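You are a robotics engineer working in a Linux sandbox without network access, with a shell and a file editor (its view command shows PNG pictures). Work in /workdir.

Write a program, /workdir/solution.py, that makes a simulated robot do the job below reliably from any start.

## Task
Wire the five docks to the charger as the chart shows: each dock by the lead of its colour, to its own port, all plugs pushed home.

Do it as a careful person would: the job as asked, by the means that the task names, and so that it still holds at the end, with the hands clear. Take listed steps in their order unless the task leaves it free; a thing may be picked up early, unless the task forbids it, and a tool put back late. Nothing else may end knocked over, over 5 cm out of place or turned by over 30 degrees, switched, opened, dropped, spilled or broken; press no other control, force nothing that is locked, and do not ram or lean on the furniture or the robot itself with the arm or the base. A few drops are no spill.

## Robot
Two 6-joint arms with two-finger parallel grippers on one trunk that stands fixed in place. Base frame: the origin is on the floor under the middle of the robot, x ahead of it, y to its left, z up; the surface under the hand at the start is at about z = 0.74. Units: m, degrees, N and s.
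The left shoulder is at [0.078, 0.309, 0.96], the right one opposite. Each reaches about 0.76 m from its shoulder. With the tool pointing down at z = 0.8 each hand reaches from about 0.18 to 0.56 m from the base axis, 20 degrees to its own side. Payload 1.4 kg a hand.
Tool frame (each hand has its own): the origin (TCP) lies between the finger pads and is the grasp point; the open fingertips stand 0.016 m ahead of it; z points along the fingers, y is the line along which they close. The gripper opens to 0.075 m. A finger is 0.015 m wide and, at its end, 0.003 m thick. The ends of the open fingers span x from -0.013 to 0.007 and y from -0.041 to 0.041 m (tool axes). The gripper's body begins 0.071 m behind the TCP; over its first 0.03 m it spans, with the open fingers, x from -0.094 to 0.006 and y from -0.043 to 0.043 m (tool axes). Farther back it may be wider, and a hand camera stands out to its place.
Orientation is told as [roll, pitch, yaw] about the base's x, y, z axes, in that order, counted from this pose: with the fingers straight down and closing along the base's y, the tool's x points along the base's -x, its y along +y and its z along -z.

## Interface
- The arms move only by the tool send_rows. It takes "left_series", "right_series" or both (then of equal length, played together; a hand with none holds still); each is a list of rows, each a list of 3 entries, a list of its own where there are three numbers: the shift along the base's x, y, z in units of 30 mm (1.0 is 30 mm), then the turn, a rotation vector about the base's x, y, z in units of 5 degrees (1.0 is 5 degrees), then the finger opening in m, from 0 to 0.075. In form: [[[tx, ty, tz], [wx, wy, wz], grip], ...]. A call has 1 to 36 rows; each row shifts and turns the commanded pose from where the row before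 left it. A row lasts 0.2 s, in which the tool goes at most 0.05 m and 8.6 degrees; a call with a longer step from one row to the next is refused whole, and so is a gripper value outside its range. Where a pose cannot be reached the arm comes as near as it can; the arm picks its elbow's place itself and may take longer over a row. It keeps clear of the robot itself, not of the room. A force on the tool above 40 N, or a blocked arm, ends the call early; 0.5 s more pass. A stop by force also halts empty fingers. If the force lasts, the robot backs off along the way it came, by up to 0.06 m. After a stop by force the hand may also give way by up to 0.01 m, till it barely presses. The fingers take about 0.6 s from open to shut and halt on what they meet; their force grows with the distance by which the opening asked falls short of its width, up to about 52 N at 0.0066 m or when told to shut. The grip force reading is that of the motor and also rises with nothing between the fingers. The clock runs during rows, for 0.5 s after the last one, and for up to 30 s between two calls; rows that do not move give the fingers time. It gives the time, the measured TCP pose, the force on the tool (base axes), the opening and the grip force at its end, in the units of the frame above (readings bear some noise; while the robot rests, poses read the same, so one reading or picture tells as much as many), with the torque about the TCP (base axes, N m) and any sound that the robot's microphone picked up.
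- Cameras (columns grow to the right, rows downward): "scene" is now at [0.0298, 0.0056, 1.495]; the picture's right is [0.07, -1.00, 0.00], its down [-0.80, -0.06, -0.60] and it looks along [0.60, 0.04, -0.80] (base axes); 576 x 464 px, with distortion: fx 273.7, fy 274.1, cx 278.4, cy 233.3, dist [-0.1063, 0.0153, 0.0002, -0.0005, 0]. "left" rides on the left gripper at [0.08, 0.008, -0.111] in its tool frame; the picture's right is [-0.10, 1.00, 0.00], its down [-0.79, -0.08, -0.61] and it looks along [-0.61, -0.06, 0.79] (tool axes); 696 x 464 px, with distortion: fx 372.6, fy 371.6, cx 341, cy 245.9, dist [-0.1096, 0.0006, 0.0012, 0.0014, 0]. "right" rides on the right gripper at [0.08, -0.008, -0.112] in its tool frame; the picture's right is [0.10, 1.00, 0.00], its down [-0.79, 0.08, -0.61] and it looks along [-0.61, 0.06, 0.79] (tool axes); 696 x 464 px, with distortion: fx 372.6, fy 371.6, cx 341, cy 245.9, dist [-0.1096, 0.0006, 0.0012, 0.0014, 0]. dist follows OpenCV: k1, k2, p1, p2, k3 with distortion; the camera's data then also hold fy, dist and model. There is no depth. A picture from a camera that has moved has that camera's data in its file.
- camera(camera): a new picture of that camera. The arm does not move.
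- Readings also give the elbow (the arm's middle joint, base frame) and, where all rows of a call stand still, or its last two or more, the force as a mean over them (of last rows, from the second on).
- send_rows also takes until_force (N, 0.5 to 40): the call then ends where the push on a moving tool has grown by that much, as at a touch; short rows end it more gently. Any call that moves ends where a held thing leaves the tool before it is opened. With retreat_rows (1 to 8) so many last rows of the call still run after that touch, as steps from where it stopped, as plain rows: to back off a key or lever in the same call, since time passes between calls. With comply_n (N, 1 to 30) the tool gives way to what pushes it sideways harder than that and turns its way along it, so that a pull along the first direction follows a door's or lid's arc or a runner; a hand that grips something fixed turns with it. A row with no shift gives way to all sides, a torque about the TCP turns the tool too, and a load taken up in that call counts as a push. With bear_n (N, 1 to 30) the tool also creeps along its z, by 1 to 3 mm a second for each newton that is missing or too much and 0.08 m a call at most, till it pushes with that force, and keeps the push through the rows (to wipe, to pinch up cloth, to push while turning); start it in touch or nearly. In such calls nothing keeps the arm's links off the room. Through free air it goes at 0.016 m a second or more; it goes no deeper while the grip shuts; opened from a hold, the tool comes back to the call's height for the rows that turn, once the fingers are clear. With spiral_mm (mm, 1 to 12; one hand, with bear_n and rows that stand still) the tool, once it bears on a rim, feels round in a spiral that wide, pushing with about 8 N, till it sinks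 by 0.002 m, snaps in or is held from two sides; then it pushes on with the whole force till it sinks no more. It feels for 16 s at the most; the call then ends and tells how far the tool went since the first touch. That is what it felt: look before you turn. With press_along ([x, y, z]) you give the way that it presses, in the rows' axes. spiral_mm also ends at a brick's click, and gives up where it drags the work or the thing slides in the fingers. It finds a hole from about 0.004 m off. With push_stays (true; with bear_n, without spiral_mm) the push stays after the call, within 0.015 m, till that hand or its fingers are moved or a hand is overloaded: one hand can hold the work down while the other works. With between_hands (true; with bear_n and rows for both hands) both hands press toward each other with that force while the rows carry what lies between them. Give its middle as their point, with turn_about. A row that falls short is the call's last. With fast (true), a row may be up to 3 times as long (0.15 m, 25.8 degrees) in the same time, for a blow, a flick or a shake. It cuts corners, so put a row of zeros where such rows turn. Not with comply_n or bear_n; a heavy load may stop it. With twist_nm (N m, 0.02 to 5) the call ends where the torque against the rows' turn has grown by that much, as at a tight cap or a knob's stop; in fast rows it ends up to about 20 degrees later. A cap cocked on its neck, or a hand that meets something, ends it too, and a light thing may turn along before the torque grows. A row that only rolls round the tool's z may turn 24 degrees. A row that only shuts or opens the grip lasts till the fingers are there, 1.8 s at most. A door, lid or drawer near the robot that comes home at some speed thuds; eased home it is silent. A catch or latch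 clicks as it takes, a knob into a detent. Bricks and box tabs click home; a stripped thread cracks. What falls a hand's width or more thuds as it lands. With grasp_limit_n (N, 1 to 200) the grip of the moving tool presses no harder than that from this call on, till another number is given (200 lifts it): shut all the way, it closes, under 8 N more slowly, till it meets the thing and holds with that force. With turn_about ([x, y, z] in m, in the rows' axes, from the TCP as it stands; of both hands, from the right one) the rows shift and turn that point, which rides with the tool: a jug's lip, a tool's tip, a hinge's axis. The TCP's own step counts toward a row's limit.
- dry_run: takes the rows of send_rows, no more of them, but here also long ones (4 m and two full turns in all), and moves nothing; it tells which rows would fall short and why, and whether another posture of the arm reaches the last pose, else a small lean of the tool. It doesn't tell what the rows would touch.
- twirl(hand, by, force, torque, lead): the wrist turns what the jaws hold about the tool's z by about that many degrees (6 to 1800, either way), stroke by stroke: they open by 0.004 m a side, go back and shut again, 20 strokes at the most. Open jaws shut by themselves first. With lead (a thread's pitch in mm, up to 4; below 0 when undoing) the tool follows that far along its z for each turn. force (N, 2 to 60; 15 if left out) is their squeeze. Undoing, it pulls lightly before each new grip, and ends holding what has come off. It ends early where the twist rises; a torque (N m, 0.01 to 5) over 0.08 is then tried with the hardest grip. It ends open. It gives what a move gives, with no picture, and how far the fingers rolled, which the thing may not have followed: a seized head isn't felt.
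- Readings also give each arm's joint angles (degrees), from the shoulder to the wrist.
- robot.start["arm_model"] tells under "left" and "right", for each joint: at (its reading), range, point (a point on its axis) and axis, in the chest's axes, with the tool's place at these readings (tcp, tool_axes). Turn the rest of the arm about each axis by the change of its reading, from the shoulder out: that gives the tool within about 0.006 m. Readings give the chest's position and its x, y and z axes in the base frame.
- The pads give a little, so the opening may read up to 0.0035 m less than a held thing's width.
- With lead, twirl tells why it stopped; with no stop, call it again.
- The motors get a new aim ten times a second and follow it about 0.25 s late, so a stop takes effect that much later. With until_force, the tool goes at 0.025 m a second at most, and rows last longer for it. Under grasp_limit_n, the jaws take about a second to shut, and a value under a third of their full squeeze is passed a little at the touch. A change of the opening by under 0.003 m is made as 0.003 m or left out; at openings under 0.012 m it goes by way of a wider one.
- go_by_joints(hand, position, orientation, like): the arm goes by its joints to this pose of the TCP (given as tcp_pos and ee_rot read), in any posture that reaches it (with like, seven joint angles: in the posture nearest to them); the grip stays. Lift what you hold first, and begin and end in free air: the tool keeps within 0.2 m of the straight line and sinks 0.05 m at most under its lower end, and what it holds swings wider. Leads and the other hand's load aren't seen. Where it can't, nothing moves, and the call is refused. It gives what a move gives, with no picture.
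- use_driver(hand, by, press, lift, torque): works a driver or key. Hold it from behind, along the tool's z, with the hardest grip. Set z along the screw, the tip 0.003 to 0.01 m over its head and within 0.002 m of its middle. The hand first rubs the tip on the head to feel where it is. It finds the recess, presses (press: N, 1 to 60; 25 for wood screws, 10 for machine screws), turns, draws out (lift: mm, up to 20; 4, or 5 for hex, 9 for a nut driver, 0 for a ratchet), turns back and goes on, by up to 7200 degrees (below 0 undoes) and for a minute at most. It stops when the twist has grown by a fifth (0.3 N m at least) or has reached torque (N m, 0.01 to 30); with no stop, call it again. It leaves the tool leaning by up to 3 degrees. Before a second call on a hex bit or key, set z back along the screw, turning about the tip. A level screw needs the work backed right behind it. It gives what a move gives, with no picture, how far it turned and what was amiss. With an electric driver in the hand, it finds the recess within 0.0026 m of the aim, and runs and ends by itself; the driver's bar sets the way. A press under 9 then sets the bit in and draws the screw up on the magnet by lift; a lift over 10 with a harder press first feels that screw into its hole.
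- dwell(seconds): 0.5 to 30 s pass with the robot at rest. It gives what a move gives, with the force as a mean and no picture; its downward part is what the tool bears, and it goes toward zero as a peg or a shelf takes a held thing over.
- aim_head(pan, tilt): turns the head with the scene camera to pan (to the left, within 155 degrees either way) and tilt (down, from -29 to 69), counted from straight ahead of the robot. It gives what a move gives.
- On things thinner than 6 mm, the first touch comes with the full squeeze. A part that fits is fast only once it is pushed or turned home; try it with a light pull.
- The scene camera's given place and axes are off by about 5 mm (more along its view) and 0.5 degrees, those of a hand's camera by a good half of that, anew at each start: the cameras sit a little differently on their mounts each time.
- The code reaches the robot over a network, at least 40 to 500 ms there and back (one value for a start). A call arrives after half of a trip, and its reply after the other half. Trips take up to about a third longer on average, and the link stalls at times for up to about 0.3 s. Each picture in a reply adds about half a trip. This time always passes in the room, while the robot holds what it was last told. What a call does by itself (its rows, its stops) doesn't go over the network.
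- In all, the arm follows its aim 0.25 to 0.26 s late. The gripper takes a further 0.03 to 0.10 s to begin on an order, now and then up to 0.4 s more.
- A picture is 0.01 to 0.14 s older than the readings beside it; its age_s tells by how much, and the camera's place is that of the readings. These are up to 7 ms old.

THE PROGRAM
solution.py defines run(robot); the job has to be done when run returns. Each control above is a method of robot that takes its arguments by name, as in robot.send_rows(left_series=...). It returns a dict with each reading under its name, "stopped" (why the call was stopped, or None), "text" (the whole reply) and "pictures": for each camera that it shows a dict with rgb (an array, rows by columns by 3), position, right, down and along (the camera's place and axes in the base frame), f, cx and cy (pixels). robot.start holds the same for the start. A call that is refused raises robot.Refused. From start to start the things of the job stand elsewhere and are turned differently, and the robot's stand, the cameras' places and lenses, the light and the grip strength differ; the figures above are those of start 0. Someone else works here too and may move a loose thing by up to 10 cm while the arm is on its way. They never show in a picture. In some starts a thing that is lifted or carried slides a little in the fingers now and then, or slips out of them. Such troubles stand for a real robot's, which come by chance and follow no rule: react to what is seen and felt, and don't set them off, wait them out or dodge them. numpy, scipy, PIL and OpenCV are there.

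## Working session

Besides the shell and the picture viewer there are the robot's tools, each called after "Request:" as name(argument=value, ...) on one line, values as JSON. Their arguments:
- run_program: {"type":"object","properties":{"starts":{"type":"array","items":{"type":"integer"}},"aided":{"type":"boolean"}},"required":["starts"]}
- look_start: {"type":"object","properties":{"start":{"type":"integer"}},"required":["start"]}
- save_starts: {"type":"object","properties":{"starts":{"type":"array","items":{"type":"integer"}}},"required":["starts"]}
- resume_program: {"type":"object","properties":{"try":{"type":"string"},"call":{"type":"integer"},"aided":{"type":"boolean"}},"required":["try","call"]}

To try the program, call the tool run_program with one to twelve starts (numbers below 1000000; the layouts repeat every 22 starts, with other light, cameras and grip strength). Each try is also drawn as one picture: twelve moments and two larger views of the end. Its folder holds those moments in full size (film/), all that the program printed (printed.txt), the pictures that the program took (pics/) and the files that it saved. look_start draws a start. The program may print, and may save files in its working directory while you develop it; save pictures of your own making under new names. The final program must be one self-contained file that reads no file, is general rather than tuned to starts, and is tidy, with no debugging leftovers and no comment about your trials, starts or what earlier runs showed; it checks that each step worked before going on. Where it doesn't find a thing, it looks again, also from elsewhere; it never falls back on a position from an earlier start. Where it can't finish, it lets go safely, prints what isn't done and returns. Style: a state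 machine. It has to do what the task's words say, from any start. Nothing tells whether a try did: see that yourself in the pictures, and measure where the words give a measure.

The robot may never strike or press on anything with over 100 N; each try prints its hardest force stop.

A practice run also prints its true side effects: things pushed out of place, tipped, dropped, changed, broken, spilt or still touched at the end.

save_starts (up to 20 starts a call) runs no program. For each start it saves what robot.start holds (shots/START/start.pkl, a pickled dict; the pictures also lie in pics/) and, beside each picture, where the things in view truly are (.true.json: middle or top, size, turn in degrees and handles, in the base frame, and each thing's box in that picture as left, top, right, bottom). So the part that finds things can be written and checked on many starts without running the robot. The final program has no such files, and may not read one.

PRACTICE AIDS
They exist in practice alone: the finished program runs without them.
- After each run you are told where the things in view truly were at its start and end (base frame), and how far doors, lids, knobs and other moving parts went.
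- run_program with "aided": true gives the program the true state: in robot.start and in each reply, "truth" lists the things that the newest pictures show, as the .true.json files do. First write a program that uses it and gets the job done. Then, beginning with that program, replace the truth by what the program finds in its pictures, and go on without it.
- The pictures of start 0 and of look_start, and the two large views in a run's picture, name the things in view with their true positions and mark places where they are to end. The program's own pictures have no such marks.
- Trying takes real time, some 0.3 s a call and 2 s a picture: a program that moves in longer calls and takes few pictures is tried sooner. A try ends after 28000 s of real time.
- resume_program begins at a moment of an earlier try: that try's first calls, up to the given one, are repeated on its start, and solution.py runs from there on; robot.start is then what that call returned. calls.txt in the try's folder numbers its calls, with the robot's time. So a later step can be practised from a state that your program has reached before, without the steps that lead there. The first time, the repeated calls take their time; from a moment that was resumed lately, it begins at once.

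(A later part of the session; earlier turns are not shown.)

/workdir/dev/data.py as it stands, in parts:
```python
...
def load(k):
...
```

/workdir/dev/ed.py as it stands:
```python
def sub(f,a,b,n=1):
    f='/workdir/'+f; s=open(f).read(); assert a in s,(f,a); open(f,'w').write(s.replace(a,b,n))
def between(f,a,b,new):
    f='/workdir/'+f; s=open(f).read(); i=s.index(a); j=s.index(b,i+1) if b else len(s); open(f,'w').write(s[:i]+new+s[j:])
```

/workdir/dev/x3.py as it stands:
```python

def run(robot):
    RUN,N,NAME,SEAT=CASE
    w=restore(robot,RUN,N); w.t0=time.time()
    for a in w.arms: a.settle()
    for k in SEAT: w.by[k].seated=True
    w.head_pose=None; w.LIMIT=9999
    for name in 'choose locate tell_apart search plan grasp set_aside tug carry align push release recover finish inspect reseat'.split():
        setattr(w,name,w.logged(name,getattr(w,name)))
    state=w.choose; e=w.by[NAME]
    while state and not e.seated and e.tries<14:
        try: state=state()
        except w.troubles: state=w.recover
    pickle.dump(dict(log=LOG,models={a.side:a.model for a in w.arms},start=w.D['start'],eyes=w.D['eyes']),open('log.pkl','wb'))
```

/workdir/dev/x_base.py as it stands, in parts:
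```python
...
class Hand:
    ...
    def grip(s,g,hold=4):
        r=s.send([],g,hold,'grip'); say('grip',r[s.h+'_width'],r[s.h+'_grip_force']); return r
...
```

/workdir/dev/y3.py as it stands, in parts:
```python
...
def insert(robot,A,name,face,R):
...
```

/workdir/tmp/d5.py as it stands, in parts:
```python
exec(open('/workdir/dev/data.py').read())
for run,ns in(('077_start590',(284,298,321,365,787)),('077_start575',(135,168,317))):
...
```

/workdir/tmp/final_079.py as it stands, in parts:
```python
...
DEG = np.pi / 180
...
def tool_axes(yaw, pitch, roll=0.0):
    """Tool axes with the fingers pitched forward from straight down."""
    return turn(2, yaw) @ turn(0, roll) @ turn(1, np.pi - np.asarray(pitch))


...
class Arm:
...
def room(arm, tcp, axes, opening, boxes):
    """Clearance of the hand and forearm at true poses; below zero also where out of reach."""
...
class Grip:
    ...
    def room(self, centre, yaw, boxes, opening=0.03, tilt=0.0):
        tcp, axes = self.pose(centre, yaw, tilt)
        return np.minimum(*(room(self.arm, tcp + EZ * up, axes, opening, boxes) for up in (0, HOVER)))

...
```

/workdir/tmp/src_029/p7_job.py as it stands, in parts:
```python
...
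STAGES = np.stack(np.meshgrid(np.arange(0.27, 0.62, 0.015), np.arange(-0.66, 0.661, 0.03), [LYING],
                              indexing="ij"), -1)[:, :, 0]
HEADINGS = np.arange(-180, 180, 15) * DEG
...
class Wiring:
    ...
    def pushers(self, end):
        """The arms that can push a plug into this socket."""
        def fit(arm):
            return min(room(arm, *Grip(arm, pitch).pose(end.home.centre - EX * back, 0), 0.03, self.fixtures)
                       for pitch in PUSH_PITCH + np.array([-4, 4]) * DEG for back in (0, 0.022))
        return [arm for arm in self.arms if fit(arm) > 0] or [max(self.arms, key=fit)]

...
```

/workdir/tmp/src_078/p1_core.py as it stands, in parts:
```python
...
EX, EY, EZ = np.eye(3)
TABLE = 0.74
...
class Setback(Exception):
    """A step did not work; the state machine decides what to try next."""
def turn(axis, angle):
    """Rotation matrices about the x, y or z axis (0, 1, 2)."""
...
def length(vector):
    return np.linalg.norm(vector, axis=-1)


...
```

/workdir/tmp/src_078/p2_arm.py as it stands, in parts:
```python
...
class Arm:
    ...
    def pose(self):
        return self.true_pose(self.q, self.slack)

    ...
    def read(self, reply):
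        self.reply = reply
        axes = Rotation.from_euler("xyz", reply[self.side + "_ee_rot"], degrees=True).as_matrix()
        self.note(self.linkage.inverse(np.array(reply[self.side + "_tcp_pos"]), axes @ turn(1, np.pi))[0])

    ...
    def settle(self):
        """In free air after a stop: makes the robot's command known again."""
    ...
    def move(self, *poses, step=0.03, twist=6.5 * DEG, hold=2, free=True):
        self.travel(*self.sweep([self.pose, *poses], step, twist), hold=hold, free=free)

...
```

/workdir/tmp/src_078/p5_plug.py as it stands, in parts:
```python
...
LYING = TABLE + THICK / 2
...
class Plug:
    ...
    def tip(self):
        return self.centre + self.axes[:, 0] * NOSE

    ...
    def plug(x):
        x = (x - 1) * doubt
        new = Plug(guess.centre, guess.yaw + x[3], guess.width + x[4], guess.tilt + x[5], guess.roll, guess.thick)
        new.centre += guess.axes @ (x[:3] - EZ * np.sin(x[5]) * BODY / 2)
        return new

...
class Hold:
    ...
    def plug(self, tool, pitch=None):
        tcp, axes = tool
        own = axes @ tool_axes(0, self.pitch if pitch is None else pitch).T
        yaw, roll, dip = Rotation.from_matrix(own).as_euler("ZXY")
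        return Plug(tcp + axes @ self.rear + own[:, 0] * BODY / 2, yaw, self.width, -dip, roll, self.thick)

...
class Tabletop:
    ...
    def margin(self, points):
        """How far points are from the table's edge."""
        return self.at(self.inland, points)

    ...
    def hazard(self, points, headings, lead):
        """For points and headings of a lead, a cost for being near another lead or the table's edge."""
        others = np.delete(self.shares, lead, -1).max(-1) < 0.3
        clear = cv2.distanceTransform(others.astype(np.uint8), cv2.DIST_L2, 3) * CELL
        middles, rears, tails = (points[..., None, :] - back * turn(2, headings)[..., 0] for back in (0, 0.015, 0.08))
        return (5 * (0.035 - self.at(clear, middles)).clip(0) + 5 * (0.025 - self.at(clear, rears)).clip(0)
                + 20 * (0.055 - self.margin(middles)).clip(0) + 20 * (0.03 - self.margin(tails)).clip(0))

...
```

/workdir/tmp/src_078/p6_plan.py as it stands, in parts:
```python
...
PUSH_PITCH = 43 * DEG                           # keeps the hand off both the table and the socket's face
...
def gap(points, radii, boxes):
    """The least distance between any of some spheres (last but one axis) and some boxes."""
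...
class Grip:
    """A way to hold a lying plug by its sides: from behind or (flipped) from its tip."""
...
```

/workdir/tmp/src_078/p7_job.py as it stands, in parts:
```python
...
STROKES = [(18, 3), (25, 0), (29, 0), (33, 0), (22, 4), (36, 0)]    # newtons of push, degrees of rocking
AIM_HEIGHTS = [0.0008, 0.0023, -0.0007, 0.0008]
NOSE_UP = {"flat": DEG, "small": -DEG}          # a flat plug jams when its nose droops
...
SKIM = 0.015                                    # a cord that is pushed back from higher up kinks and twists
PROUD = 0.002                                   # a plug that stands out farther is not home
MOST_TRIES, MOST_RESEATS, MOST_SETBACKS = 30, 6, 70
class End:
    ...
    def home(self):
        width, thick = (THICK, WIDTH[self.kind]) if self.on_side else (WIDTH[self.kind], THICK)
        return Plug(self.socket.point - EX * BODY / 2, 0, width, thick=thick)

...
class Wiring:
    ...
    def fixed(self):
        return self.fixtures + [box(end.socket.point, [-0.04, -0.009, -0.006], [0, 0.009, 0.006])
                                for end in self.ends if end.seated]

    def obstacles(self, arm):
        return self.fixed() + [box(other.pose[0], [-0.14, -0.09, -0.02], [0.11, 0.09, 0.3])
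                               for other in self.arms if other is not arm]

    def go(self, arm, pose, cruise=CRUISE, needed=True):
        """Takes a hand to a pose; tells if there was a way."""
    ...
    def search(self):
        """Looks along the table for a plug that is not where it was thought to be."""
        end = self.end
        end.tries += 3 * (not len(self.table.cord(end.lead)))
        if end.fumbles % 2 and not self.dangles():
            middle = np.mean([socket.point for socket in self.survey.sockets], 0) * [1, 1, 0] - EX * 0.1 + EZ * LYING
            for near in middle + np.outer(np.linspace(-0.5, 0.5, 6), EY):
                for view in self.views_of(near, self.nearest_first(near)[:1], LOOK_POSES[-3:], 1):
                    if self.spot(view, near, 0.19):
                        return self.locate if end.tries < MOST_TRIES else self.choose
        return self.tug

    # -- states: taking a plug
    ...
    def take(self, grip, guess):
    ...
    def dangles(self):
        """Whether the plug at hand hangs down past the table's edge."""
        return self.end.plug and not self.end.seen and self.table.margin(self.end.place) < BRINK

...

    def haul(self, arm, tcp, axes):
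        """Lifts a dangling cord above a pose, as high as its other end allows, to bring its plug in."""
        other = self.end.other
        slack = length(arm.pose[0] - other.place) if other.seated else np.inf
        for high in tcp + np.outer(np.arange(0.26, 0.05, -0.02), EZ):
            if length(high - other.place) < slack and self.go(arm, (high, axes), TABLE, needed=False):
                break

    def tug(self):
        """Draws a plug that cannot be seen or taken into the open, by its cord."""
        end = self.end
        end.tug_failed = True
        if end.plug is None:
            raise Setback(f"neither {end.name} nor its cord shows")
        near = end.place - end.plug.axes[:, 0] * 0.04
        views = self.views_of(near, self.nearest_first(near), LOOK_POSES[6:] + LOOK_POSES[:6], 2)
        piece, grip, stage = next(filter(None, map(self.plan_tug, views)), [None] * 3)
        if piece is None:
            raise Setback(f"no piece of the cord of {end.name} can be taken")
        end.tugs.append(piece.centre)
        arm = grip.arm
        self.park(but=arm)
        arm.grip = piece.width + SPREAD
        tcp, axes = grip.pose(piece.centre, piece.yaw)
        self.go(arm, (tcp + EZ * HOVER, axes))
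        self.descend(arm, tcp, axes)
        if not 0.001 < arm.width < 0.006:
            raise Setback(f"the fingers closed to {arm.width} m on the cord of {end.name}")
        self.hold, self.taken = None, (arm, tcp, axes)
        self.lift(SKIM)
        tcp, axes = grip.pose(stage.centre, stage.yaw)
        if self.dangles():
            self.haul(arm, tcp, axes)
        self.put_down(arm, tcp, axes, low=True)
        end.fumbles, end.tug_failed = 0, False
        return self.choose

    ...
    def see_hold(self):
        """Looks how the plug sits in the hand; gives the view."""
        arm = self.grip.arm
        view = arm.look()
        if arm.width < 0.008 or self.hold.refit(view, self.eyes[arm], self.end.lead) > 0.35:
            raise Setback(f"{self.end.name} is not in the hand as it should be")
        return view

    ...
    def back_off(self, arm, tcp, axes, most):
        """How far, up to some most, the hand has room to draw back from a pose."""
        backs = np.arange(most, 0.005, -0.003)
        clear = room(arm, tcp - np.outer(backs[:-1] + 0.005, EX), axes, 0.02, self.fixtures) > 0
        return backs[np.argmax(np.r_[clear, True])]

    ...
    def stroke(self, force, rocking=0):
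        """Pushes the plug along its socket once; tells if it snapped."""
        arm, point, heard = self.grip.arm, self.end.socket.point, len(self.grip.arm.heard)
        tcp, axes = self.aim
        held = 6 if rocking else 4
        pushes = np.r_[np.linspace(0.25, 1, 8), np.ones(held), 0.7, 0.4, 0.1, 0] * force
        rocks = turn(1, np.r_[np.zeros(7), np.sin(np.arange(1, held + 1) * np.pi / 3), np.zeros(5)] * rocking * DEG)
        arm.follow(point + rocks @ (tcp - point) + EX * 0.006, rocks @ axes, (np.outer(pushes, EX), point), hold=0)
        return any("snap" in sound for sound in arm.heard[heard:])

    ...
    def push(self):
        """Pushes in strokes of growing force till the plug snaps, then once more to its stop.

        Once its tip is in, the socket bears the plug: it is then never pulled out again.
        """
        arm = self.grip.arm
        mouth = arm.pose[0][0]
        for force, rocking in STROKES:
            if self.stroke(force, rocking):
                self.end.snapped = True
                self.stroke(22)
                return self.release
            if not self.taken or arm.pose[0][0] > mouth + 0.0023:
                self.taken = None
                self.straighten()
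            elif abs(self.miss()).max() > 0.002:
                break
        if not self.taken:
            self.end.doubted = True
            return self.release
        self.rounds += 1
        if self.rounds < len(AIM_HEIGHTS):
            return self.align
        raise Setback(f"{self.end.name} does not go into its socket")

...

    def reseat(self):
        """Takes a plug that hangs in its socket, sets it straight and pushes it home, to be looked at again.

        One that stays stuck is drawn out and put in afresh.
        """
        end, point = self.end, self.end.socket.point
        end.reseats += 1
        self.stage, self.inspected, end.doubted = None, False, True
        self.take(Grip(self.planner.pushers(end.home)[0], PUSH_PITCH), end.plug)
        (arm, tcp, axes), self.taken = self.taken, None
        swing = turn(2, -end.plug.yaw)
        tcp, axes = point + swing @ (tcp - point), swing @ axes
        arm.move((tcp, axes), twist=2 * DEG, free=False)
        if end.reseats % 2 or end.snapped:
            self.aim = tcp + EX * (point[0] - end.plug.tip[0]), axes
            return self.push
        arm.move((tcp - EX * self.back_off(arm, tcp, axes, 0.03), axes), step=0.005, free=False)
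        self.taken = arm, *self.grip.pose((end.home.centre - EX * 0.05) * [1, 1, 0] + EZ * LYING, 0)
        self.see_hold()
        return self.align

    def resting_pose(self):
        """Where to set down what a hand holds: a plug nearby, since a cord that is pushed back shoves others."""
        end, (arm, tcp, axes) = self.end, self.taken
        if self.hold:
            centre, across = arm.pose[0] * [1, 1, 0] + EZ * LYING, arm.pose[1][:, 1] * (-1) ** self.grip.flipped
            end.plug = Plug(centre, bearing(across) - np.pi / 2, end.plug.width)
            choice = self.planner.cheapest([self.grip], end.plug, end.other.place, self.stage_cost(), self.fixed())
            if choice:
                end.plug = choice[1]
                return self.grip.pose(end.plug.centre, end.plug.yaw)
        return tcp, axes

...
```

View /workdir/tmp/a.png

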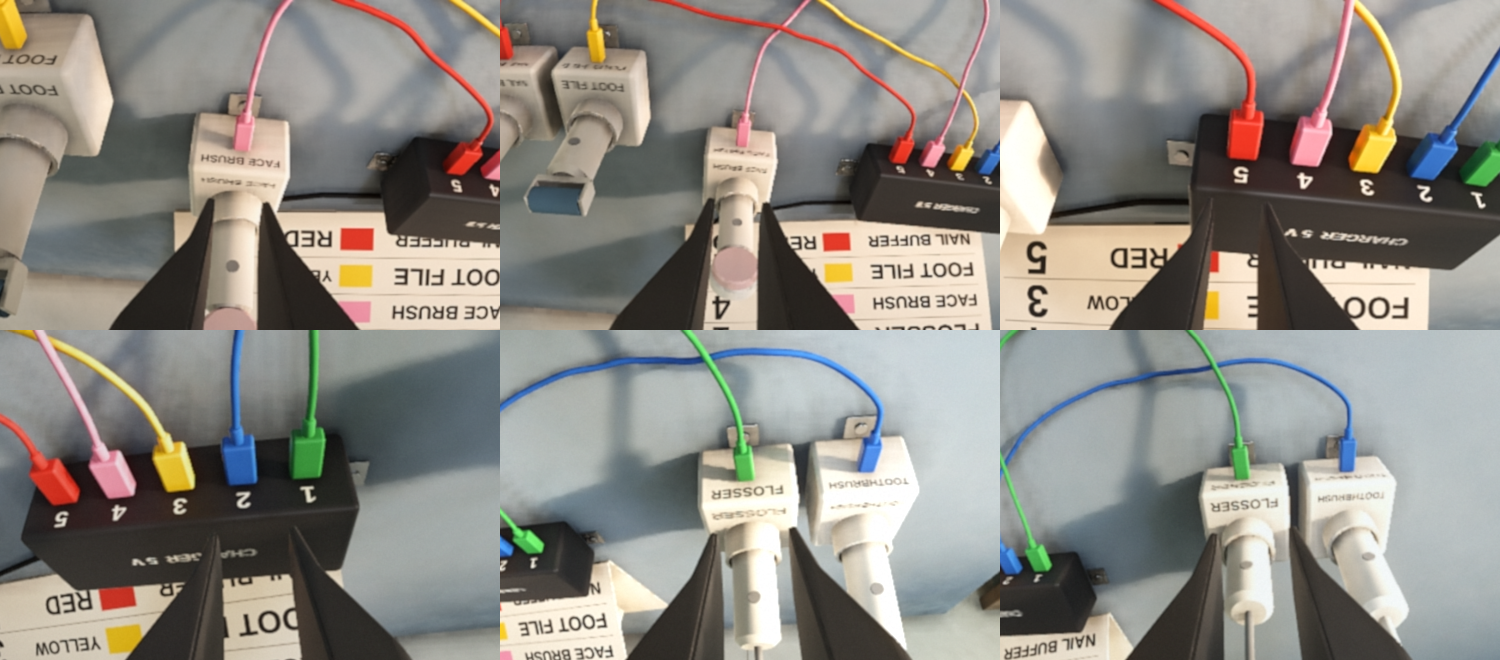

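```bash
cd /workdir && cat src/p6_plan.py; sed -n '/^class Tabletop/,$p' src/p5_plug.py; cat dev/hooks.py
```

```text
# ----------------------------------------------------------------------------
# Room to move: clearances, routes, grips and places to set a plug down.
# ----------------------------------------------------------------------------

PUSH_PITCH = 43 * DEG                           # keeps the hand off both the table and the socket's face
PITCH_RANGE = np.array([35, 53]) * DEG
MOST_LEAN = 38 * DEG                            # how far the hand can roll with a plug on the table
PUSH_REACH = 0.38                               # an arm pushes badly farther to the side of its shoulder
HOVER = 0.055
SPREAD = 0.012                                  # how much wider than a thing the fingers open
LEASH = 0.43                                    # how far apart the ends of a cord may be taken
CRUISE = TABLE + 0.085                          # takes the fingers over the cords of seated plugs
STAGES = np.stack(np.meshgrid(np.arange(0.21, 0.62, 0.015), np.arange(-0.72, 0.721, 0.03), [LYING],
                              indexing="ij"), -1)[:, :, 0]
HEADINGS = np.arange(-180, 180, 15) * DEG
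FINGER_SECTIONS = [(.002, .012, .003), (-.010, .007, .005), (.002, -.004, .009), (-.020, -.008, .010),
                   (-.002, -.025, .017), (-.035, -.025, .017), (-.005, -.05, .024), (-.035, -.05, .024),
                   (-.06, -.055, .024)]         # tool x, tool z, thickness
PALM = ([(x, y, -.086, .017) for x in (-.079, -.044, -.009) for y in (-.04, -.014, .014, .04)]
        + [(x, y, z, .007) for x in (-.087, -.001) for y in (-.05, .05) for z in (-.078, -.094)]
        + [(-.044, 0, -.125, .035), (-.044, 0, -.166, .04), (.08, 0, -.111, .022), (.04, 0, -.115, .012)])
TRUNK = np.array([[[-.3, -.48, 0], [.17, .48, .852]], [[-.1, -.06, 0], [.08, .06, 1.6]],
                  [[0, .23, 0], [.135, .38, 1.0]], [[0, -.38, 0], [.135, -.23, 1.0]]])


def hand_spheres(opening):
    fingers = [(x, side * (opening + t) / 2, z, t / 2) for x, z, t in FINGER_SECTIONS for side in (-1, 1)]
    spheres = np.array(fingers + PALM)
    return spheres[:, :3], spheres[:, 3]


def gap(points, radii, boxes):
    """The least distance between any of some spheres (last but one axis) and some boxes."""
    least = np.full(points.shape[:-2], np.inf)
    for low, high in boxes:
        outside = np.maximum(np.maximum(low - points, points - high), 0)
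        least = np.minimum(least, (length(outside) - radii).min(-1))
    return least


def box(point, low, high):
    return np.array([point + low, point + high])


def fixture_boxes(feet):
    """Boxes round the charger, the docks, what stands in them, the chart and all past the table's ends."""
    *docks, charger = feet
    boxes = [box(charger, -CHARGER * [0, .5, 0], CHARGER * [1, .5, 1]),
             box(charger, [0.02, -0.12, 0], [0.07, 0.12, 0.004]),
             box(charger, [0.075, -0.6, 0], [0.4, 0.6, 0.35]),
             box(charger, [-0.5, -1, 0], [0.2, -0.81, 1]), box(charger, [-0.5, 0.84, 0], [0.2, 1, 0.35])]
    for foot in docks:
        boxes += [box(foot, -DOCK * [0, .5, 0], DOCK * [1, .5, 1]),
                  box(foot, [0.022, -0.025, 0], [0.072, 0.025, 0.245]),
                  box(foot, [-0.02, -0.01, 0], [0, 0.01, 0.009])]
    return boxes


def room(arm, tcp, axes, opening, boxes):
    """Clearance of the hand and forearm at true poses; below zero also where out of reach."""
    tcp, axes = np.broadcast_arrays(tcp[..., None], axes)
    shape, tcp, axes = tcp.shape[:-2], tcp[..., 0].reshape(-1, 3), axes.reshape(-1, 3, 3)
    q, margin = arm.joints_for(tcp, axes)
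    result, fine = np.full(len(q), -1.0), margin > 2.5 * DEG
    centres, radii = hand_spheres(opening)
    read_tcp, read_axes, joints, hinges = arm.linkage.forward(q[fine])
    hand = tcp[fine, None] + centres @ np.swapaxes(axes[fine], 1, 2)
    forearm = joints[:, None, 3] + np.array([0, .2, .4])[:, None] * (joints[:, None, 2] - joints[:, None, 3])
    motor = joints[:, None, 4] - 0.065 * hinges[:, None, 4]
    own = gap(read_tcp[:, None] + centres @ np.swapaxes(read_axes, 1, 2), radii, TRUNK)
    result[fine] = np.min([gap(hand, radii, boxes), gap(forearm, 0.05, boxes), gap(motor, 0.04, boxes),
                           np.where(own > 0, own + 0.012, -1),
                           (hand[..., 2] - radii)[:, -len(PALM):].min(1) - TABLE], 0)
    return result.reshape(shape)


def by_joints(arm, poses):
    """Rows through some poses with the joints moving evenly between them."""
    knots = np.array([arm.linkage.inverse(p - arm.model[SHIFT], a)[0] for p, a in poses])
    spans = [max(abs(b - a).max() / (6 * DEG), 1e-6) for a, b in zip(knots, knots[1:])]
    spans = np.r_[0, np.cumsum(np.maximum(spans, length(np.diff([p for p, _ in poses], axis=0)) / 0.03))]
    total = spans[-1]
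    marks = np.r_[np.linspace(0, total, int(total) + 3)[1:-1], total - np.array([.3, .08, 0]) * min(total / 2, 1)]
    tcp, axes, _, _ = arm.linkage.forward(np.stack([np.interp(marks, spans, q) for q in knots.T], -1))
    return tcp + arm.model[SHIFT], axes


def route(arm, goal, boxes, anchor=None, cruise=CRUISE):
    """Rows to a pose that keep clear of all, and within a cord's length of its anchor; or None."""
    start = arm.pose
    ends = [room(arm, *pose, arm.grip, boxes) for pose in (start, goal)]
    if ends[1] < 0:
        return None
    lifts = [EZ * up - EX * back for up in (0, 0.045, 0.09, 0.16, 0.24) for back in (0, 0.04, 0.09)]
    ways = sorted(itertools.product(lifts, repeat=2), key=lambda pair: length(pair[0]) + length(pair[1]))
    middle = np.array([0.33, (start[0][1] + goal[0][1]) / 2, 0.96]), tool_axes(0, 0)
    for wanted, detour, (rise, fall) in itertools.product((0.022, 0.008), ([], [middle]), ways):
        poses = [start, (start[0] + rise, start[1]), *detour, (goal[0] + fall, goal[1]), goal]
        for tcp, axes in (arm.sweep(poses, 0.03, 6.5 * DEG), by_joints(arm, poses)):
            way_out, way_in = length(tcp - start[0]), length(tcp - goal[0])
            needed = np.minimum(wanted, np.minimum(ends[0] + way_out / 4, ends[1] + way_in / 4) - 0.003)
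            floor = np.minimum(cruise, np.minimum(start[0][2] + way_out * 0.6, goal[0][2] + way_in * 0.6)) - 0.004
            taut = anchor is not None and length(tcp - anchor).max() > 0.01 + max(
                LEASH, length(start[0] - anchor), length(goal[0] - anchor))
            if ((tcp[:, 2] >= floor).all() and not taut
                    and arm.joints_for(tcp, axes)[1].min() > 0.6 * DEG
                    and abs(np.diff(arm.joints_for(tcp, axes)[0], axis=0)).max(initial=0) < 30 * DEG
                    and (room(arm, tcp, axes, arm.grip, boxes) >= needed).all()):
                return tcp, axes
    return None


class Grip:
    """A way to hold a lying plug by its sides: from behind or (flipped) from its tip."""

    def __init__(self, arm, pitch, roll=0.0, flipped=False):
        self.arm, self.pitch, self.roll, self.flipped = arm, pitch, roll, flipped
        self.steep = pitch < PITCH_RANGE[0]
        self.can_push = not self.steep and not flipped

    def pose(self, centre, yaw, tilt=0.0):
        """The tool's pose; a steep grip takes the plug's upper part, above any cord beside it."""
        frame = turn(2, yaw + np.pi * self.flipped) @ turn(0, self.roll) @ turn(1, tilt if self.flipped else -tilt)
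        axes = frame @ tool_axes(0, self.pitch)
        behind, low = 0.007 - 0.005 * self.pitch / PUSH_PITCH, 0.001 if self.steep or self.roll else 0.003
        return centre - frame @ [behind, 0, low] - axes @ FINGERTIP, axes

    def room(self, centre, yaw, boxes, opening=0.03, tilt=0.0):
        tcp, axes = self.pose(centre, yaw, tilt)
        return np.minimum(*(room(self.arm, tcp + EZ * up, axes, opening, boxes) for up in (0, HOVER)))

    def tipping(self, stage, sense, boxes):
        """The pose that tips a plug over from its side, and the way out from it; None without room."""
        tcp, axes = self.pose(stage.centre, stage.yaw)
        roll = spin(stage.axes[:, 0] * sense * 55 * DEG)
        tcp, axes, away = stage.centre + EZ * 0.003 + roll @ (tcp - stage.centre), roll @ axes, roll[:, 2]
        clear = room(self.arm, tcp + np.array([0 * EZ, EZ * 0.04, away * HOVER]), axes, 0.03, boxes).min() > 0.004
        return (tcp, axes, away) if clear else None

    def winding(self, centre, yaw):
        """The hand's yaw, counted on past a half turn as the arm's joints add up to it."""
        base = bearing(centre - self.arm.linkage.base)
        return base + wrap(yaw + np.pi * self.flipped - base)


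class Planner:
    """Chooses grips, and places on the table to set a plug down."""

    def __init__(self, arms, fixtures):
        self.arms, self.fixtures, self.maps = arms, fixtures, {}

    def open_grips(self, plug, boxes, roll=0.0):
        """The grips with room at a plug, the plainer ones first; failing those, grips that lean aside.

        The grips for pushing have the given roll.
        """
        plain = ([(pitch * DEG, roll) for pitch in (43, 38, 48)] + [(pitch * DEG, 0) for pitch in (0, 15, 28, -12)])
        leaning = [(pitch * DEG, side * 18 * DEG) for pitch in (0, 15, 28) for side in (-1, 1)]
        for choices in (plain, leaning):
            grips = [Grip(arm, *angles, flipped) for flipped in (False, True) for angles in choices
                     for arm in self.arms if not (flipped and angles[1] == roll != 0)]
            grips = [grip for grip in grips if grip.room(plug.centre, plug.yaw, boxes, plug.width + SPREAD) > 0.004]
            if grips:
                break
        return grips

    def reach(self, grip):
        """At which stages and headings a grip has room."""
        key = grip.arm, grip.pitch, grip.roll
        if key not in self.maps:
            self.maps[key] = np.stack([Grip(*key).room(STAGES, yaw, self.fixtures) for yaw in HEADINGS], -1) > 0.008
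        return np.roll(self.maps[key], len(HEADINGS) // 2 * grip.flipped, -1)

    def pushers(self, home):
        """The arms that can push a plug home there."""
        def fit(arm):
            return min(room(arm, *Grip(arm, pitch).pose(home.centre - EX * back, 0), 0.03, self.fixtures)
                       for pitch in PUSH_PITCH + np.array([-4, 4]) * DEG for back in (0, 0.022))
        near = [arm for arm in self.arms if abs(arm.linkage.base[1] - home.centre[1]) < PUSH_REACH]
        return [arm for arm in near if fit(arm) > 0] or [max(self.arms, key=fit)]

    def readiness(self, home, roll):
        """How surely a plug at each stage and heading can be taken in a grip for pushing it home."""
        return np.max([ndimage.uniform_filter(self.reach(Grip(arm, PUSH_PITCH, roll)) * 1.0, (3, 3, 5),
                                              mode=("constant", "constant", "wrap")) for arm in self.pushers(home)], 0)

    def cheapest(self, grips, plug, anchor, cost, boxes, tip_sense=0):
        """The grip and the stage with the least cost, given one for each stage and heading; or None.

        A cord that is bent far round from its other end, the anchor, springs back or loops.
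        """
        options, chord = [], bearing(plug.centre - anchor)
        unturned = wrap(plug.yaw - chord) - wrap(bearing(STAGES - anchor) - chord)[..., None]
        for grip in grips:
            turns = grip.winding(STAGES[..., None, :], HEADINGS) - grip.winding(plug.centre, plug.yaw)
            bend = abs(unturned + turns)
            total = cost + 0.04 * abs(turns) + 0.05 * (bend + abs(grip.pitch)) + 3 * (bend - 100 * DEG).clip(0)
            total = np.where(self.reach(grip) & (abs(turns) < 170 * DEG), total, np.inf)
            for at in zip(*np.unravel_index(np.argsort(total, None)[:200], total.shape)):
                stage = Plug(STAGES[at[:2]], HEADINGS[at[2]], plug.width)
                if (np.isfinite(total[at]) and grip.room(stage.centre, stage.yaw, boxes) > 0.006
                        and (not tip_sense or grip.tipping(stage, tip_sense, boxes))):
                    options.append((total[at], grip, stage))
                    break
        return min(options, key=lambda option: option[0])[1:] if options else None
class Tabletop:
    """The head's view of the table: its extent, where the leads run and their loose plugs."""

    def __init__(self, view, eye, hiding):
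        free = np.ones(view.rgb.shape[:2], np.uint8)
        for low, high in hiding:
            corners = view.project((low + high) / 2 + SIGNS * (high - low) / 2)
            cv2.fillConvexPoly(free, cv2.convexHull(corners.round().astype(np.int32)), 0)
        points = MAP + EZ * LYING
        top, free = view.sample(view.rgb, points, cv2.INTER_CUBIC), view.sample(free, points, cv2.INTER_NEAREST)
        hue, lit = tint(blur(top, 1.5)) - eye.white - eye.ground, top.sum(-1) > 120
        (_, surely), (part, surface) = (largest_part(plain & lit) for plain in (length(hue) < 0.08, bare(hue)))
        surface[:first_row(surely)] = 0
        surface[:, :first_row(part.T)] = surface[:, len(part.T) - first_row(part.T[::-1]):] = 0
        self.inland = cv2.distanceTransform(np.pad(surface, 1), cv2.DIST_L2, 3)[1:-1, 1:-1] * CELL
        self.shares = ((eye.shares(top) - 0.15) / 0.85).clip(0, 1) * (surface * free)[..., None]
        self.plugs = [self.find_plugs(share) for share in np.moveaxis(self.shares, -1, 0)]

    def cord(self, lead):
        """Points of the table where a lead shows."""
        parts = blobs(self.shares[..., lead] > 0.2, 25)
        return np.vstack([np.empty((0, 3))] + [MAP[part[:, 1], part[:, 0]] + EZ * LYING for part in parts])

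    def free_end(self, lead, last_place, other_end):
        """Where a plug that does not show is: past the table's edge, covered in its place or at its cord's end."""
        cord = self.cord(lead)
        brink = cord[self.margin(cord) < BRINK]
        if not len(cord) or (not len(brink) and last_place is not None and length(cord - last_place).min() < 0.04):
            return None
        points = brink if len(brink) else cord
        return points[length(points - other_end).argmax()]

    @staticmethod
    def at(image, points):
        cells = ((points - MAP[0, 0])[..., :2] / CELL).round().astype(int).clip(0, np.array(MAP.shape[:2]) - 1)
        return image[tuple(np.moveaxis(cells, -1, 0))]

    def margin(self, points):
        """How far points are from the table's edge."""
        return self.at(self.inland, points)

    def run_out(self, point, direction):
        """How far a plug may slide from a point before it nears the table's edge."""
        ahead = np.arange(0, 0.4, 0.01)
        return ahead[np.argmax(np.r_[self.margin(point + np.outer(ahead[:-1], direction)) < 0.03, True])]

    def hazard(self, points, headings, lead):
        """For points and headings of a lead, a cost for being near another lead or the table's edge."""
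        others = np.delete(self.shares, lead, -1).max(-1) < 0.3
        clear = cv2.distanceTransform(others.astype(np.uint8), cv2.DIST_L2, 3) * CELL
        middles, rears, tails = (points[..., None, :] - back * turn(2, headings)[..., 0] for back in (0, 0.015, 0.08))
        return (5 * (0.035 - self.at(clear, middles)).clip(0) + 5 * (0.025 - self.at(clear, rears)).clip(0)
                + 20 * (0.055 - self.margin(middles)).clip(0) + 20 * (0.03 - self.margin(tails)).clip(0))

    @staticmethod
    def find_plugs(share):
        found = []
        for at in peaks(blur(share, 2.2), 0.6, 14, 3):
            centre = MAP[tuple(at)]
            for _ in range(3):
                weight = share * (length(MAP - centre) < 0.017)
                centre = np.average(MAP.reshape(-1, 3), 0, weight.ravel())
            near = length(MAP - centre) < 0.05
            offsets, weight = MAP[near] - centre, share[near]
            yaws = np.arange(0, 360, 5) * DEG
            x, y, _ = np.moveaxis(offsets @ turn(2, yaws), -1, 0)
            body = (abs(x) < BODY / 2 + 0.002) & (abs(y) < 0.008)
            tail = (x < -BODY / 2) & (x > -0.035) & (abs(y) < 0.005)
            best = ((body + tail * 1.0 - (x > BODY / 2 + 0.003)) @ weight).argmax()
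            width = weight @ ((abs(x[best]) < 0.01) & (abs(y[best]) < 0.016)) * CELL ** 2 / 0.02
            found.append(Plug(centre + EZ * LYING, yaws[best], width))
        return found

import time, traceback
LOG=[]
S0=np.c_[np.array([[.485,.38],[.485,.29],[.565,-.25],[.485,-.39],[.485,-.48]]+[[.565,.067-.036*k] for k in range(5)]),[.774]*10]
def nm(end): return end.name.split()[1][0].upper()+end.kind[0]
def TR(w,end):
    return w.robot.truth.get(f"{end.name.split()[1]} {end.kind} plug")
def cmp(w,end,p):
    t=TR(w,end); s='at %s yaw %.0f w %.1f'%(p.centre.round(3)[:2],p.yaw/DEG,p.width*1e3)
    if not t: return s
    d=(p.centre-np.array(t['centre']))@turn(2,p.yaw)*1e3
    return s+' |err %s yaw %.0f ttilt %d'%(d.round(0),wrap(p.yaw-(t['yaw']+90)*DEG)/DEG,t['tilt']-90)+(' h%.0f'%(np.ptp(t['foot_top_z'])*1e3) if np.ptp(t['foot_top_z'])>0.0125 else '')
def slim(v):
    u=copy.copy(v); u.arm=getattr(getattr(v,'arm',None),'side','head'); u.rgb=cv2.imencode('.png',v.rgb)[1]; return u.__dict__
_fit=fit_plug
def fit_plug(*a,**k):
    p,e=_fit(*a,**k); fit_plug.err=e; fit_plug.plug=p; fit_plug.guess=a[2]; fit_plug.view=a[0]; return p,e
_fs=face_shift
def face_shift(*a):
    r=_fs(*a); face_shift.r=r; return r
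_cs=chart_scores
def chart_scores(*a):
    r=_cs(*a)
    m,g=zip(*map(best_match,r)); say('    chart',''.join(str(k) for x in m for k in x)=='012430123410324',np.round(g,2))
    return r
class Dev(Wiring):
    def run(self):
        self.t0=time.time()
        for name in 'find_layout measure_sockets read_chart choose locate tell_apart search plan grasp set_aside tug carry align push release recover finish inspect reseat'.split():
            setattr(self,name,self.logged(name,getattr(self,name)))
        try: Wiring.run(self)
        except Exception: say(traceback.format_exc()); raise
        finally:
            keep=dict(log=LOG,friction={a.side:a.friction.__dict__ for a in self.arms},models={a.side:a.model for a in self.arms},start={k:v for k,v in self.robot.start.items()})
            if self.ends:
                keep['eyes']={getattr(k,'side',k):e.__dict__ for k,e in self.eyes.items()}
                keep['sockets']=[dict(point=s.point,face=s.face,in_dock=s.in_dock) for s in self.survey.sockets]
            pickle.dump(keep,open('log.pkl','wb'))
            say('END calls',self.robot.n,'sim %.0f'%self.robot.clock,'real %.0f'%(time.time()-self.t0),'cpu %.0f'%time.process_time(),'setbacks',self.setbacks,'seated',sum(e.seated for e in self.ends))
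    def rec(self,what,view,end=None,**k):
        e=end or self.end
        LOG.append(dict(what=what,view=slim(view),n=self.robot.n,**(dict(lead=e.lead,kind=e.kind,truth=TR(self,e),socket=e.socket.point) if e else {}),
                        **{a:(b.__dict__.copy() if isinstance(b,Plug) else b) for a,b in k.items()}))
    def head_view(self,n):
        v=Wiring.head_view(self,n)
        if self.ends: self.rec('head',self.survey.place_head(v),boxes=self.fixed(),all=dict(self.robot.truth))
        return v
    def logged(self,name,f):
        def g():
            say('--',name,'#%d'%self.robot.n,'t=%.0f'%self.robot.clock,nm(self.end) if self.end else '')
            if self.robot.clock>getattr(self,'LIMIT',3000) and name=='choose': say('TIME LIMIT'); return None
            fit_plug.view=None
            try: r=f()
            except (Setback,self.robot.Refused) as t:
                say('!! SETBACK',t); raise
            except Exception:
                say('!! ERROR',traceback.format_exc()); raise
            finally:
                if name in('grasp','reseat') and fit_plug.view:
                    say('    low %.2f'%fit_plug.err,cmp(self,self.end,fit_plug.plug),'width',self.grip.arm.width)
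                    self.rec('low',fit_plug.view,guess=fit_plug.guess,plug=fit_plug.plug)
            e=self.end
            if name=='measure_sockets':
                P=np.array([s.point for s in self.survey.sockets]); c=P[7]-S0[7]; self.S=S0+np.r_[np.round(c[:2]/.05)*.05,0]
                say('socket err %.1f'%(abs(P-self.S).max()*1e3),[len(s.sightings) for s in self.survey.sockets])
            if name=='locate' and r.__name__=='plan': say('   ',cmp(self,e,e.plug),*[k.upper() for k,v in self.around.__dict__.items() if v])
            if name=='plan' and r.__name__=='grasp':
                g=self.grip; say('    grip',g.arm.side,round(g.pitch/DEG),'flip'*g.flipped,'roll%d'%(g.roll/DEG) if g.roll else '',*(['stage',self.stage.centre[:2],round(self.stage.yaw/DEG)] if self.stage else []),'tow'*int(self.towing),'tip%d'%self.tip_sense if self.stage and self.tip_sense else '')
            return r
        g.__name__=name
        return g
    def spot(self,view,near,reach):
        r=Wiring.spot(self,view,near,reach); self.rec('top',view,near=near,reach=reach,**(dict(plug=self.end.plug) if r else {}))
        if not r: say('    notseen near',near[:2].round(2),'true',(TR(self,self.end) or {}).get('centre'))
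        return r
    def see_hold(self):
        g=self.hold.plug(self.grip.arm.pose); fit_plug.view=None
        try: return Wiring.see_hold(self)
        finally:
            if fit_plug.view:
                p=self.hold.plug(fit_plug.view.tool); t=TR(self,self.end)
                self.rec('hold',fit_plug.view,guess=g,plug=p)
                say('    hold #%d %.2f'%(self.robot.n,fit_plug.err),(self.hold.rear*1e3).round(1),'lp %.0f'%(self.hold.pitch/DEG),'tilt %.0f'%(p.tilt/DEG),'true',t and t['tilt']-90)
    def descend(self,arm,tcp,axes):
        n=self.robot.n
        try: return Wiring.descend(self,arm,tcp,axes)
        finally: say('    land',((arm.pose[0]-tcp)*1e3).round(1),'fixed'*(self.robot.n-n>2))
    def feel(self,*a):
        v,g,p,er=fit_plug.view,fit_plug.guess,fit_plug.plug,fit_plug.err
        r=Wiring.feel(self,*a); fit_plug.view,fit_plug.guess,fit_plug.plug,fit_plug.err=v,g,p,er
        if r and r.startswith('on'): say('    ROLL',r,round(self.end.roll/DEG))
        return r
    def last_look(self,view,grip,guess):
        p=None
        try:
            p=Wiring.last_look(self,view,grip,guess); return p
        finally:
            if p: fit_plug.plug=p
            if p and p.tilt: say('    NOSEDOWN %.0f'%(p.tilt/DEG))
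    def plan_tug(self,view):
        r=Wiring.plan_tug(self,view); self.rec('top',view,near=self.end.place,reach=0.16)
        if r: say('    piece',r[0].centre[:2].round(3),r[1].arm.side,round(r[1].pitch/DEG),'to',r[2].centre[:2])
        return r
    def standing_out(self,view,end):
        r=Wiring.standing_out(self,view,end); self.rec('home',view,end,guess=fit_plug.guess,plug=fit_plug.plug)
        say('   ',nm(end),'%.2f %.1f'%(fit_plug.err,r*1e3),'' if r<PROUD else 'OUT'); return r
    def miss(self):
        m=Wiring.miss(self); t=TR(self,self.end); true=None
        if t:
            tip=np.array(t['centre'])+0.023*np.array([1,np.sin((t['yaw']+90)*DEG),np.sin((t['tilt']-90)*DEG)])
            true=((tip-self.S[length(self.S-self.end.socket.point).argmin()])*1e3).round(1)
        say('      miss',(m[1:]*1e3).round(1),'true',true,'shift',(face_shift.r[0][1:]*1e3).round(1),'score %.2f'%face_shift.r[1]); return m
def run(robot):
    Dev(Rec(robot)).run()
```

```bash
cd /workdir && cat dev/dbg.py | head -60; grep -n "BRINK" src/*.py | head; cat > tmp/reach.py <<'EOF'
import pickle,sys
sys.path.insert(0,'/workdir/tmp')
from final_079 import *
D=pickle.load(open('/workdir/runs/078_start595/log.pkl','rb'))
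class R: start=D['start']
arm=Arm(R,'right')
for z in (1.2,1.28):
  for pitch in (43,60,75,90):
    print(z,pitch)
    for x in (0.33,0.38,0.43,0.48):
        ys=np.arange(-0.6,0.21,0.05)
        r=room(arm,np.stack([0*ys+x,ys,0*ys+z],-1),tool_axes(0,pitch*DEG),0.01,[])
        print('  ',x,''.join('#' if v>0.02 else '.' for v in r))
EOF
python3 tmp/reach.py; ls -d runs/078*
```

```text
import pickle, copy
np.set_printoptions(precision=4,suppress=True,linewidth=220)
def say(*a): print(*a,file=open('say.txt','a'))
class Rec:
    """robot wrapper: counts calls, keeps truth"""
    def __init__(s,robot): s.r=robot; s.start=robot.start; s.Refused=robot.Refused; s.n=0; s.clock=0; s.truth={}; s.log=[]; s.pics=[]
    def __getattr__(s,name):
        f=getattr(s.r,name)
        def g(**k):
            r=f(**k); s.n+=1; s.clock=r.get('clock',s.clock)
            for t in r.get('truth') or []: s.truth[t['name']]=t
            if r.get('stopped'): say('STOP',r['stopped'])
            if r.get('heard'): say('HEARD',r['heard'])
            return r
        return g
def tr(robot,name):
    t=robot.truth.get(name)
    if t: say('   truth',name,t['centre'],t['yaw'],t['tilt'])
    return t
def go(A,p,R,tag='go',**k):
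    p=np.array(p,float); A.move((p,R),**k); rep(A,p,R,tag)
def rep(A,p,R,tag):
    pp,RR=A.pose; say(tag,A.side,'#%d'%A.robot.n,p,'err',((pp-p)*1e3).round(1),(spin_between(RR,R)/DEG).round(1),'F',A.reply[A.side+'_contact_force'],'w',A.width)
def T(y,p,r=0): return tool_axes(y*DEG,p*DEG,r*DEG)
CAL0={'left': [-0.000715, -0.013241, 0.008592, -0.010227, 0.003539, -0.018569, 0.003173, -0.001595, 0.000231, -0.004638, -0.014363, -0.000589, 0.004551, 0.001162, 0.001274, 0.00384, 0.001396, 0.000524, 0.0, 0.001745, 0.0, -0.0, 0.001242, 0.000614, 0.005619, 0.000425, 0.0], 'right': [-0.001831, -0.015819, -0.002902, 0.088681, -0.005294, 0.072135, 0.028257, -0.003252, -0.004753, -3e-05, -0.010557, -0.000781, -9.1e-05, 0.002093, 0.001332, 0.00384, 0.001396, 0.000524, 0.0, 0.001745, 0.0, 0.0, 0.001738, 0.003448, 0.007808, -0.000311, 0.0]}
src/p5_plug.py:12:BRINK = 0.012                                   # a cord this near the table's edge runs over it
src/p5_plug.py:322:        brink = cord[self.margin(cord) < BRINK]
src/p7_job.py:251:            end.overboard = point is not None and self.table.margin(point) < BRINK
src/p7_job.py:499:        return self.end.plug and not self.end.seen and self.table.margin(self.end.place) < BRINK
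1.2 43
   0.33 ....#####........
   0.38 ....#####........
   0.43 ....#####........
   0.48 .................
1.2 60
   0.33 #############....
   0.38 #############....
   0.43 .###########.....
   0.48 ..#########......
1.2 75
   0.33 ###############..
   0.38 ###############..
   0.43 ##############...
   0.48 ##############...
1.2 90
   0.33 #################
   0.38 ################.
   0.43 ################.
   0.48 ################.
1.28 43
   0.33 .................
   0.38 .................
   0.43 .................
   0.48 .................
1.28 60
   0.33 ....#####........
   0.38 ....#####........
   0.43 .....###.........
   0.48 .................
1.28 75
   0.33 .###########.....
   0.38 .###########.....
   0.43 .###########.....
   0.48 ..#########......
1.28 90
   0.33 ###############..
   0.38 ###############..
   0.43 ###############..
   0.48 ##############...
runs/078_start527
runs/078_start586
runs/078_start590
runs/078_start595
runs/078_start596
runs/078_start597
runs/078_start598
runs/078_start599
runs/078_start600
runs/078_start601
runs/078_start602
runs/078_start603
```

```bash
cd /workdir && cat > tmp/e1.py <<'EOF'
import sys; sys.path.insert(0,'/workdir/dev')
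from ed import *
F='src/p7_job.py'
sub(F,'''AIM_HEIGHTS = [''','''PULLS = [8, 14, 20, 26, 32]                     # newtons
AIM_HEIGHTS = [''')
sub(F,'''PROUD = 0.002 ''','''HANG = 0.54                                     # a lead hangs free from a hand this far above the table
PROUD = 0.002 ''')
sub(F,'''                        return self.locate if end.tries < MOST_TRIES else self.choose
        return self.tug
''','''                        return self.locate if end.tries < MOST_TRIES else self.choose
        return self.unplug if self.dangles() and end.other.seated else self.tug
''')
between(F,'''    def haul(self, arm, tcp, axes):''','''    def tug(self):''','''    def haul(self, arm, tcp, axes):
        """Lifts a dangling cord high above a pose, to bring its plug in."""
        for high in tcp + np.outer(np.arange(0.26, 0.05, -0.02), EZ):
            if self.go(arm, (high, axes), TABLE, needed=False):
                break

''')
sub(F,'''        """Pushes the plug along its socket once; tells if it snapped."""''','''        """Pushes the plug along its socket once; gives what was heard."""''')
sub(F,'''        return any("snap" in sound for sound in arm.heard[heard:])''','''        return " ".join(arm.heard[heard:])''')
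sub(F,'''            if self.stroke(force, rocking):''','''            if "snap" in self.stroke(force, rocking):''')
between(F,'''    def reseat(self):''','''    def resting_pose(self):''','''    def take_in_socket(self):
        """Takes the plug that is in its socket and sets it straight; gives the arm and its pose."""
        end, point = self.end, self.end.socket.point
        self.stage, self.inspected, end.doubted = None, False, True
        self.take(Grip(self.planner.pushers(end.home)[0], PUSH_PITCH), end.plug)
        (arm, tcp, axes), self.taken = self.taken, None
        swing = turn(2, -end.plug.yaw)
        tcp, axes = point + swing @ (tcp - point), swing @ axes
        arm.move((tcp, axes), twist=2 * DEG, free=False)
        return arm, tcp, axes

    def draw_out(self, arm, tcp, axes):
        arm.move((tcp - EX * self.back_off(arm, tcp, axes, 0.03), axes), step=0.005, free=False)
        self.taken = arm, *self.grip.pose((self.end.home.centre - EX * 0.05) * [1, 1, 0] + EZ * LYING, 0)

    def reseat(self):
        """Pushes a plug that hangs in its socket home, to be looked at again.

        One that stays stuck is drawn out and put in afresh.
        """
        end = self.end
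        end.reseats += 1
        arm, tcp, axes = self.take_in_socket()
        if end.reseats % 2 or end.snapped:
            self.aim = tcp + EX * (end.socket.point[0] - end.plug.tip[0]), axes
            return self.push
        self.draw_out(arm, tcp, axes)
        self.see_hold()
        return self.align

    def unplug(self):
        """Pulls out the seated plug of a lead whose other one dangles, so as to lift the whole lead by it."""
        self.end.tries += 3
        end = self.end = self.end.other
        end.plug = end.home
        arm, tcp, axes = self.take_in_socket()
        self.aim = tcp - EX * self.back_off(arm, tcp, axes, 0.024), axes
        if not any("pop" in self.stroke(-force) or arm.pose[0][0] < tcp[0] - 0.02 for force in PULLS):
            raise Setback(f"{end.name} does not come out")
        end.seated = end.snapped = False
        self.draw_out(arm, tcp, axes)
        return self.hoist

    def hoist(self):
        """Lifts a lead till it hangs free above a clear spot, from where it is laid down on the way to its socket."""
        end, arm, axes = self.end, self.grip.arm, tool_axes(0, 90 * DEG)
        highs = STAGES + EZ * HANG + EX * 0.03
        cost = (abs(length(STAGES - end.home.centre) - 0.38) + 0.5 * length(STAGES - end.other.home.centre)
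                + 5 * (0.14 - self.table.margin(STAGES)).clip(0) + self.table.hazard(STAGES, HEADINGS, end.lead).min(-1)
                + 5 * (0.08 - gap(STAGES[..., None, :], 0, self.fixed())).clip(0))
        cost[room(arm, highs, axes, arm.grip, self.obstacles(arm)) < 0.02] = np.inf
        high = highs.reshape(-1, 3)[cost.argmin()]
        arm.settle()
        for tcp in (np.r_[arm.pose[0][:2], high[2]], high):
            self.go(arm, (tcp, axes), needed=False)
        return self.carry

''')
for f in ('dev/hooks.py','dev/x3.py'):
    s=open(f).read().replace('inspect reseat','inspect reseat unplug hoist'); open(f,'w').write(s)
EOF
cat dev/ed.py; python3 tmp/e1.py; awk 'length>120' src/*.py; grep -n "stroke(" src/*.py; for s in 595 596 597 598 599 600 601 602 603; do echo $s $((s%22)) $(grep -E "^-- release" runs/078_start$s/say.txt | head -4 | awk '{print $3,$5}') ; grep -A3 -E "^-- release" runs/078_start$s/say.txt | grep choose | head -3 | awk '{printf "%s ",$3}'; echo; done
```

```text
def sub(f,a,b,n=1):
    f='/workdir/'+f; s=open(f).read(); assert a in s,(f,a); open(f,'w').write(s.replace(a,b,n))
def between(f,a,b,new):
    f='/workdir/'+f; s=open(f).read(); i=s.index(a); j=s.index(b,i+1) if b else len(s); open(f,'w').write(s[:i]+new+s[j:])
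src/p7_job.py:657:    def stroke(self, force, rocking=0):
src/p7_job.py:684:            if "snap" in self.stroke(force, rocking):
src/p7_job.py:686:                self.stroke(22)
src/p7_job.py:786:        if not any("pop" in self.stroke(-force) or arm.pose[0][0] < tcp[0] - 0.02 for force in PULLS):
595 1 #82 Rs #111 Ps #190 Rf #229 Ys
#85 #115 #193 
596 2 #87 Rs #128 Ps #204 Rf #236 Ys
#90 #132 #207 
597 3 #81 Rs #118 Ps #207 Rf #239 Ys
#84 #121 #210 
598 4 #93 Ys #142 Ps #196 Rs #260 Yf
#96 #145 #199 
599 5 #81 Rs #113 Ys #148 Ps #196 Rf
#84 #116 #151 
600 6 #96 Rs #130 Ps #190 Rf #226 Ys
#99 #133 #193 
601 7 #132 Rs #200 Ys #247 Ps #314 Rf
#135 #204 #251 
602 8 #93 Rs #129 Ps #178 Ys #216 Rf
#96 #132 #181 
603 9 #94 Rs #119 Ps #193 Rf #244 Ys
#97 #122 #196 
```

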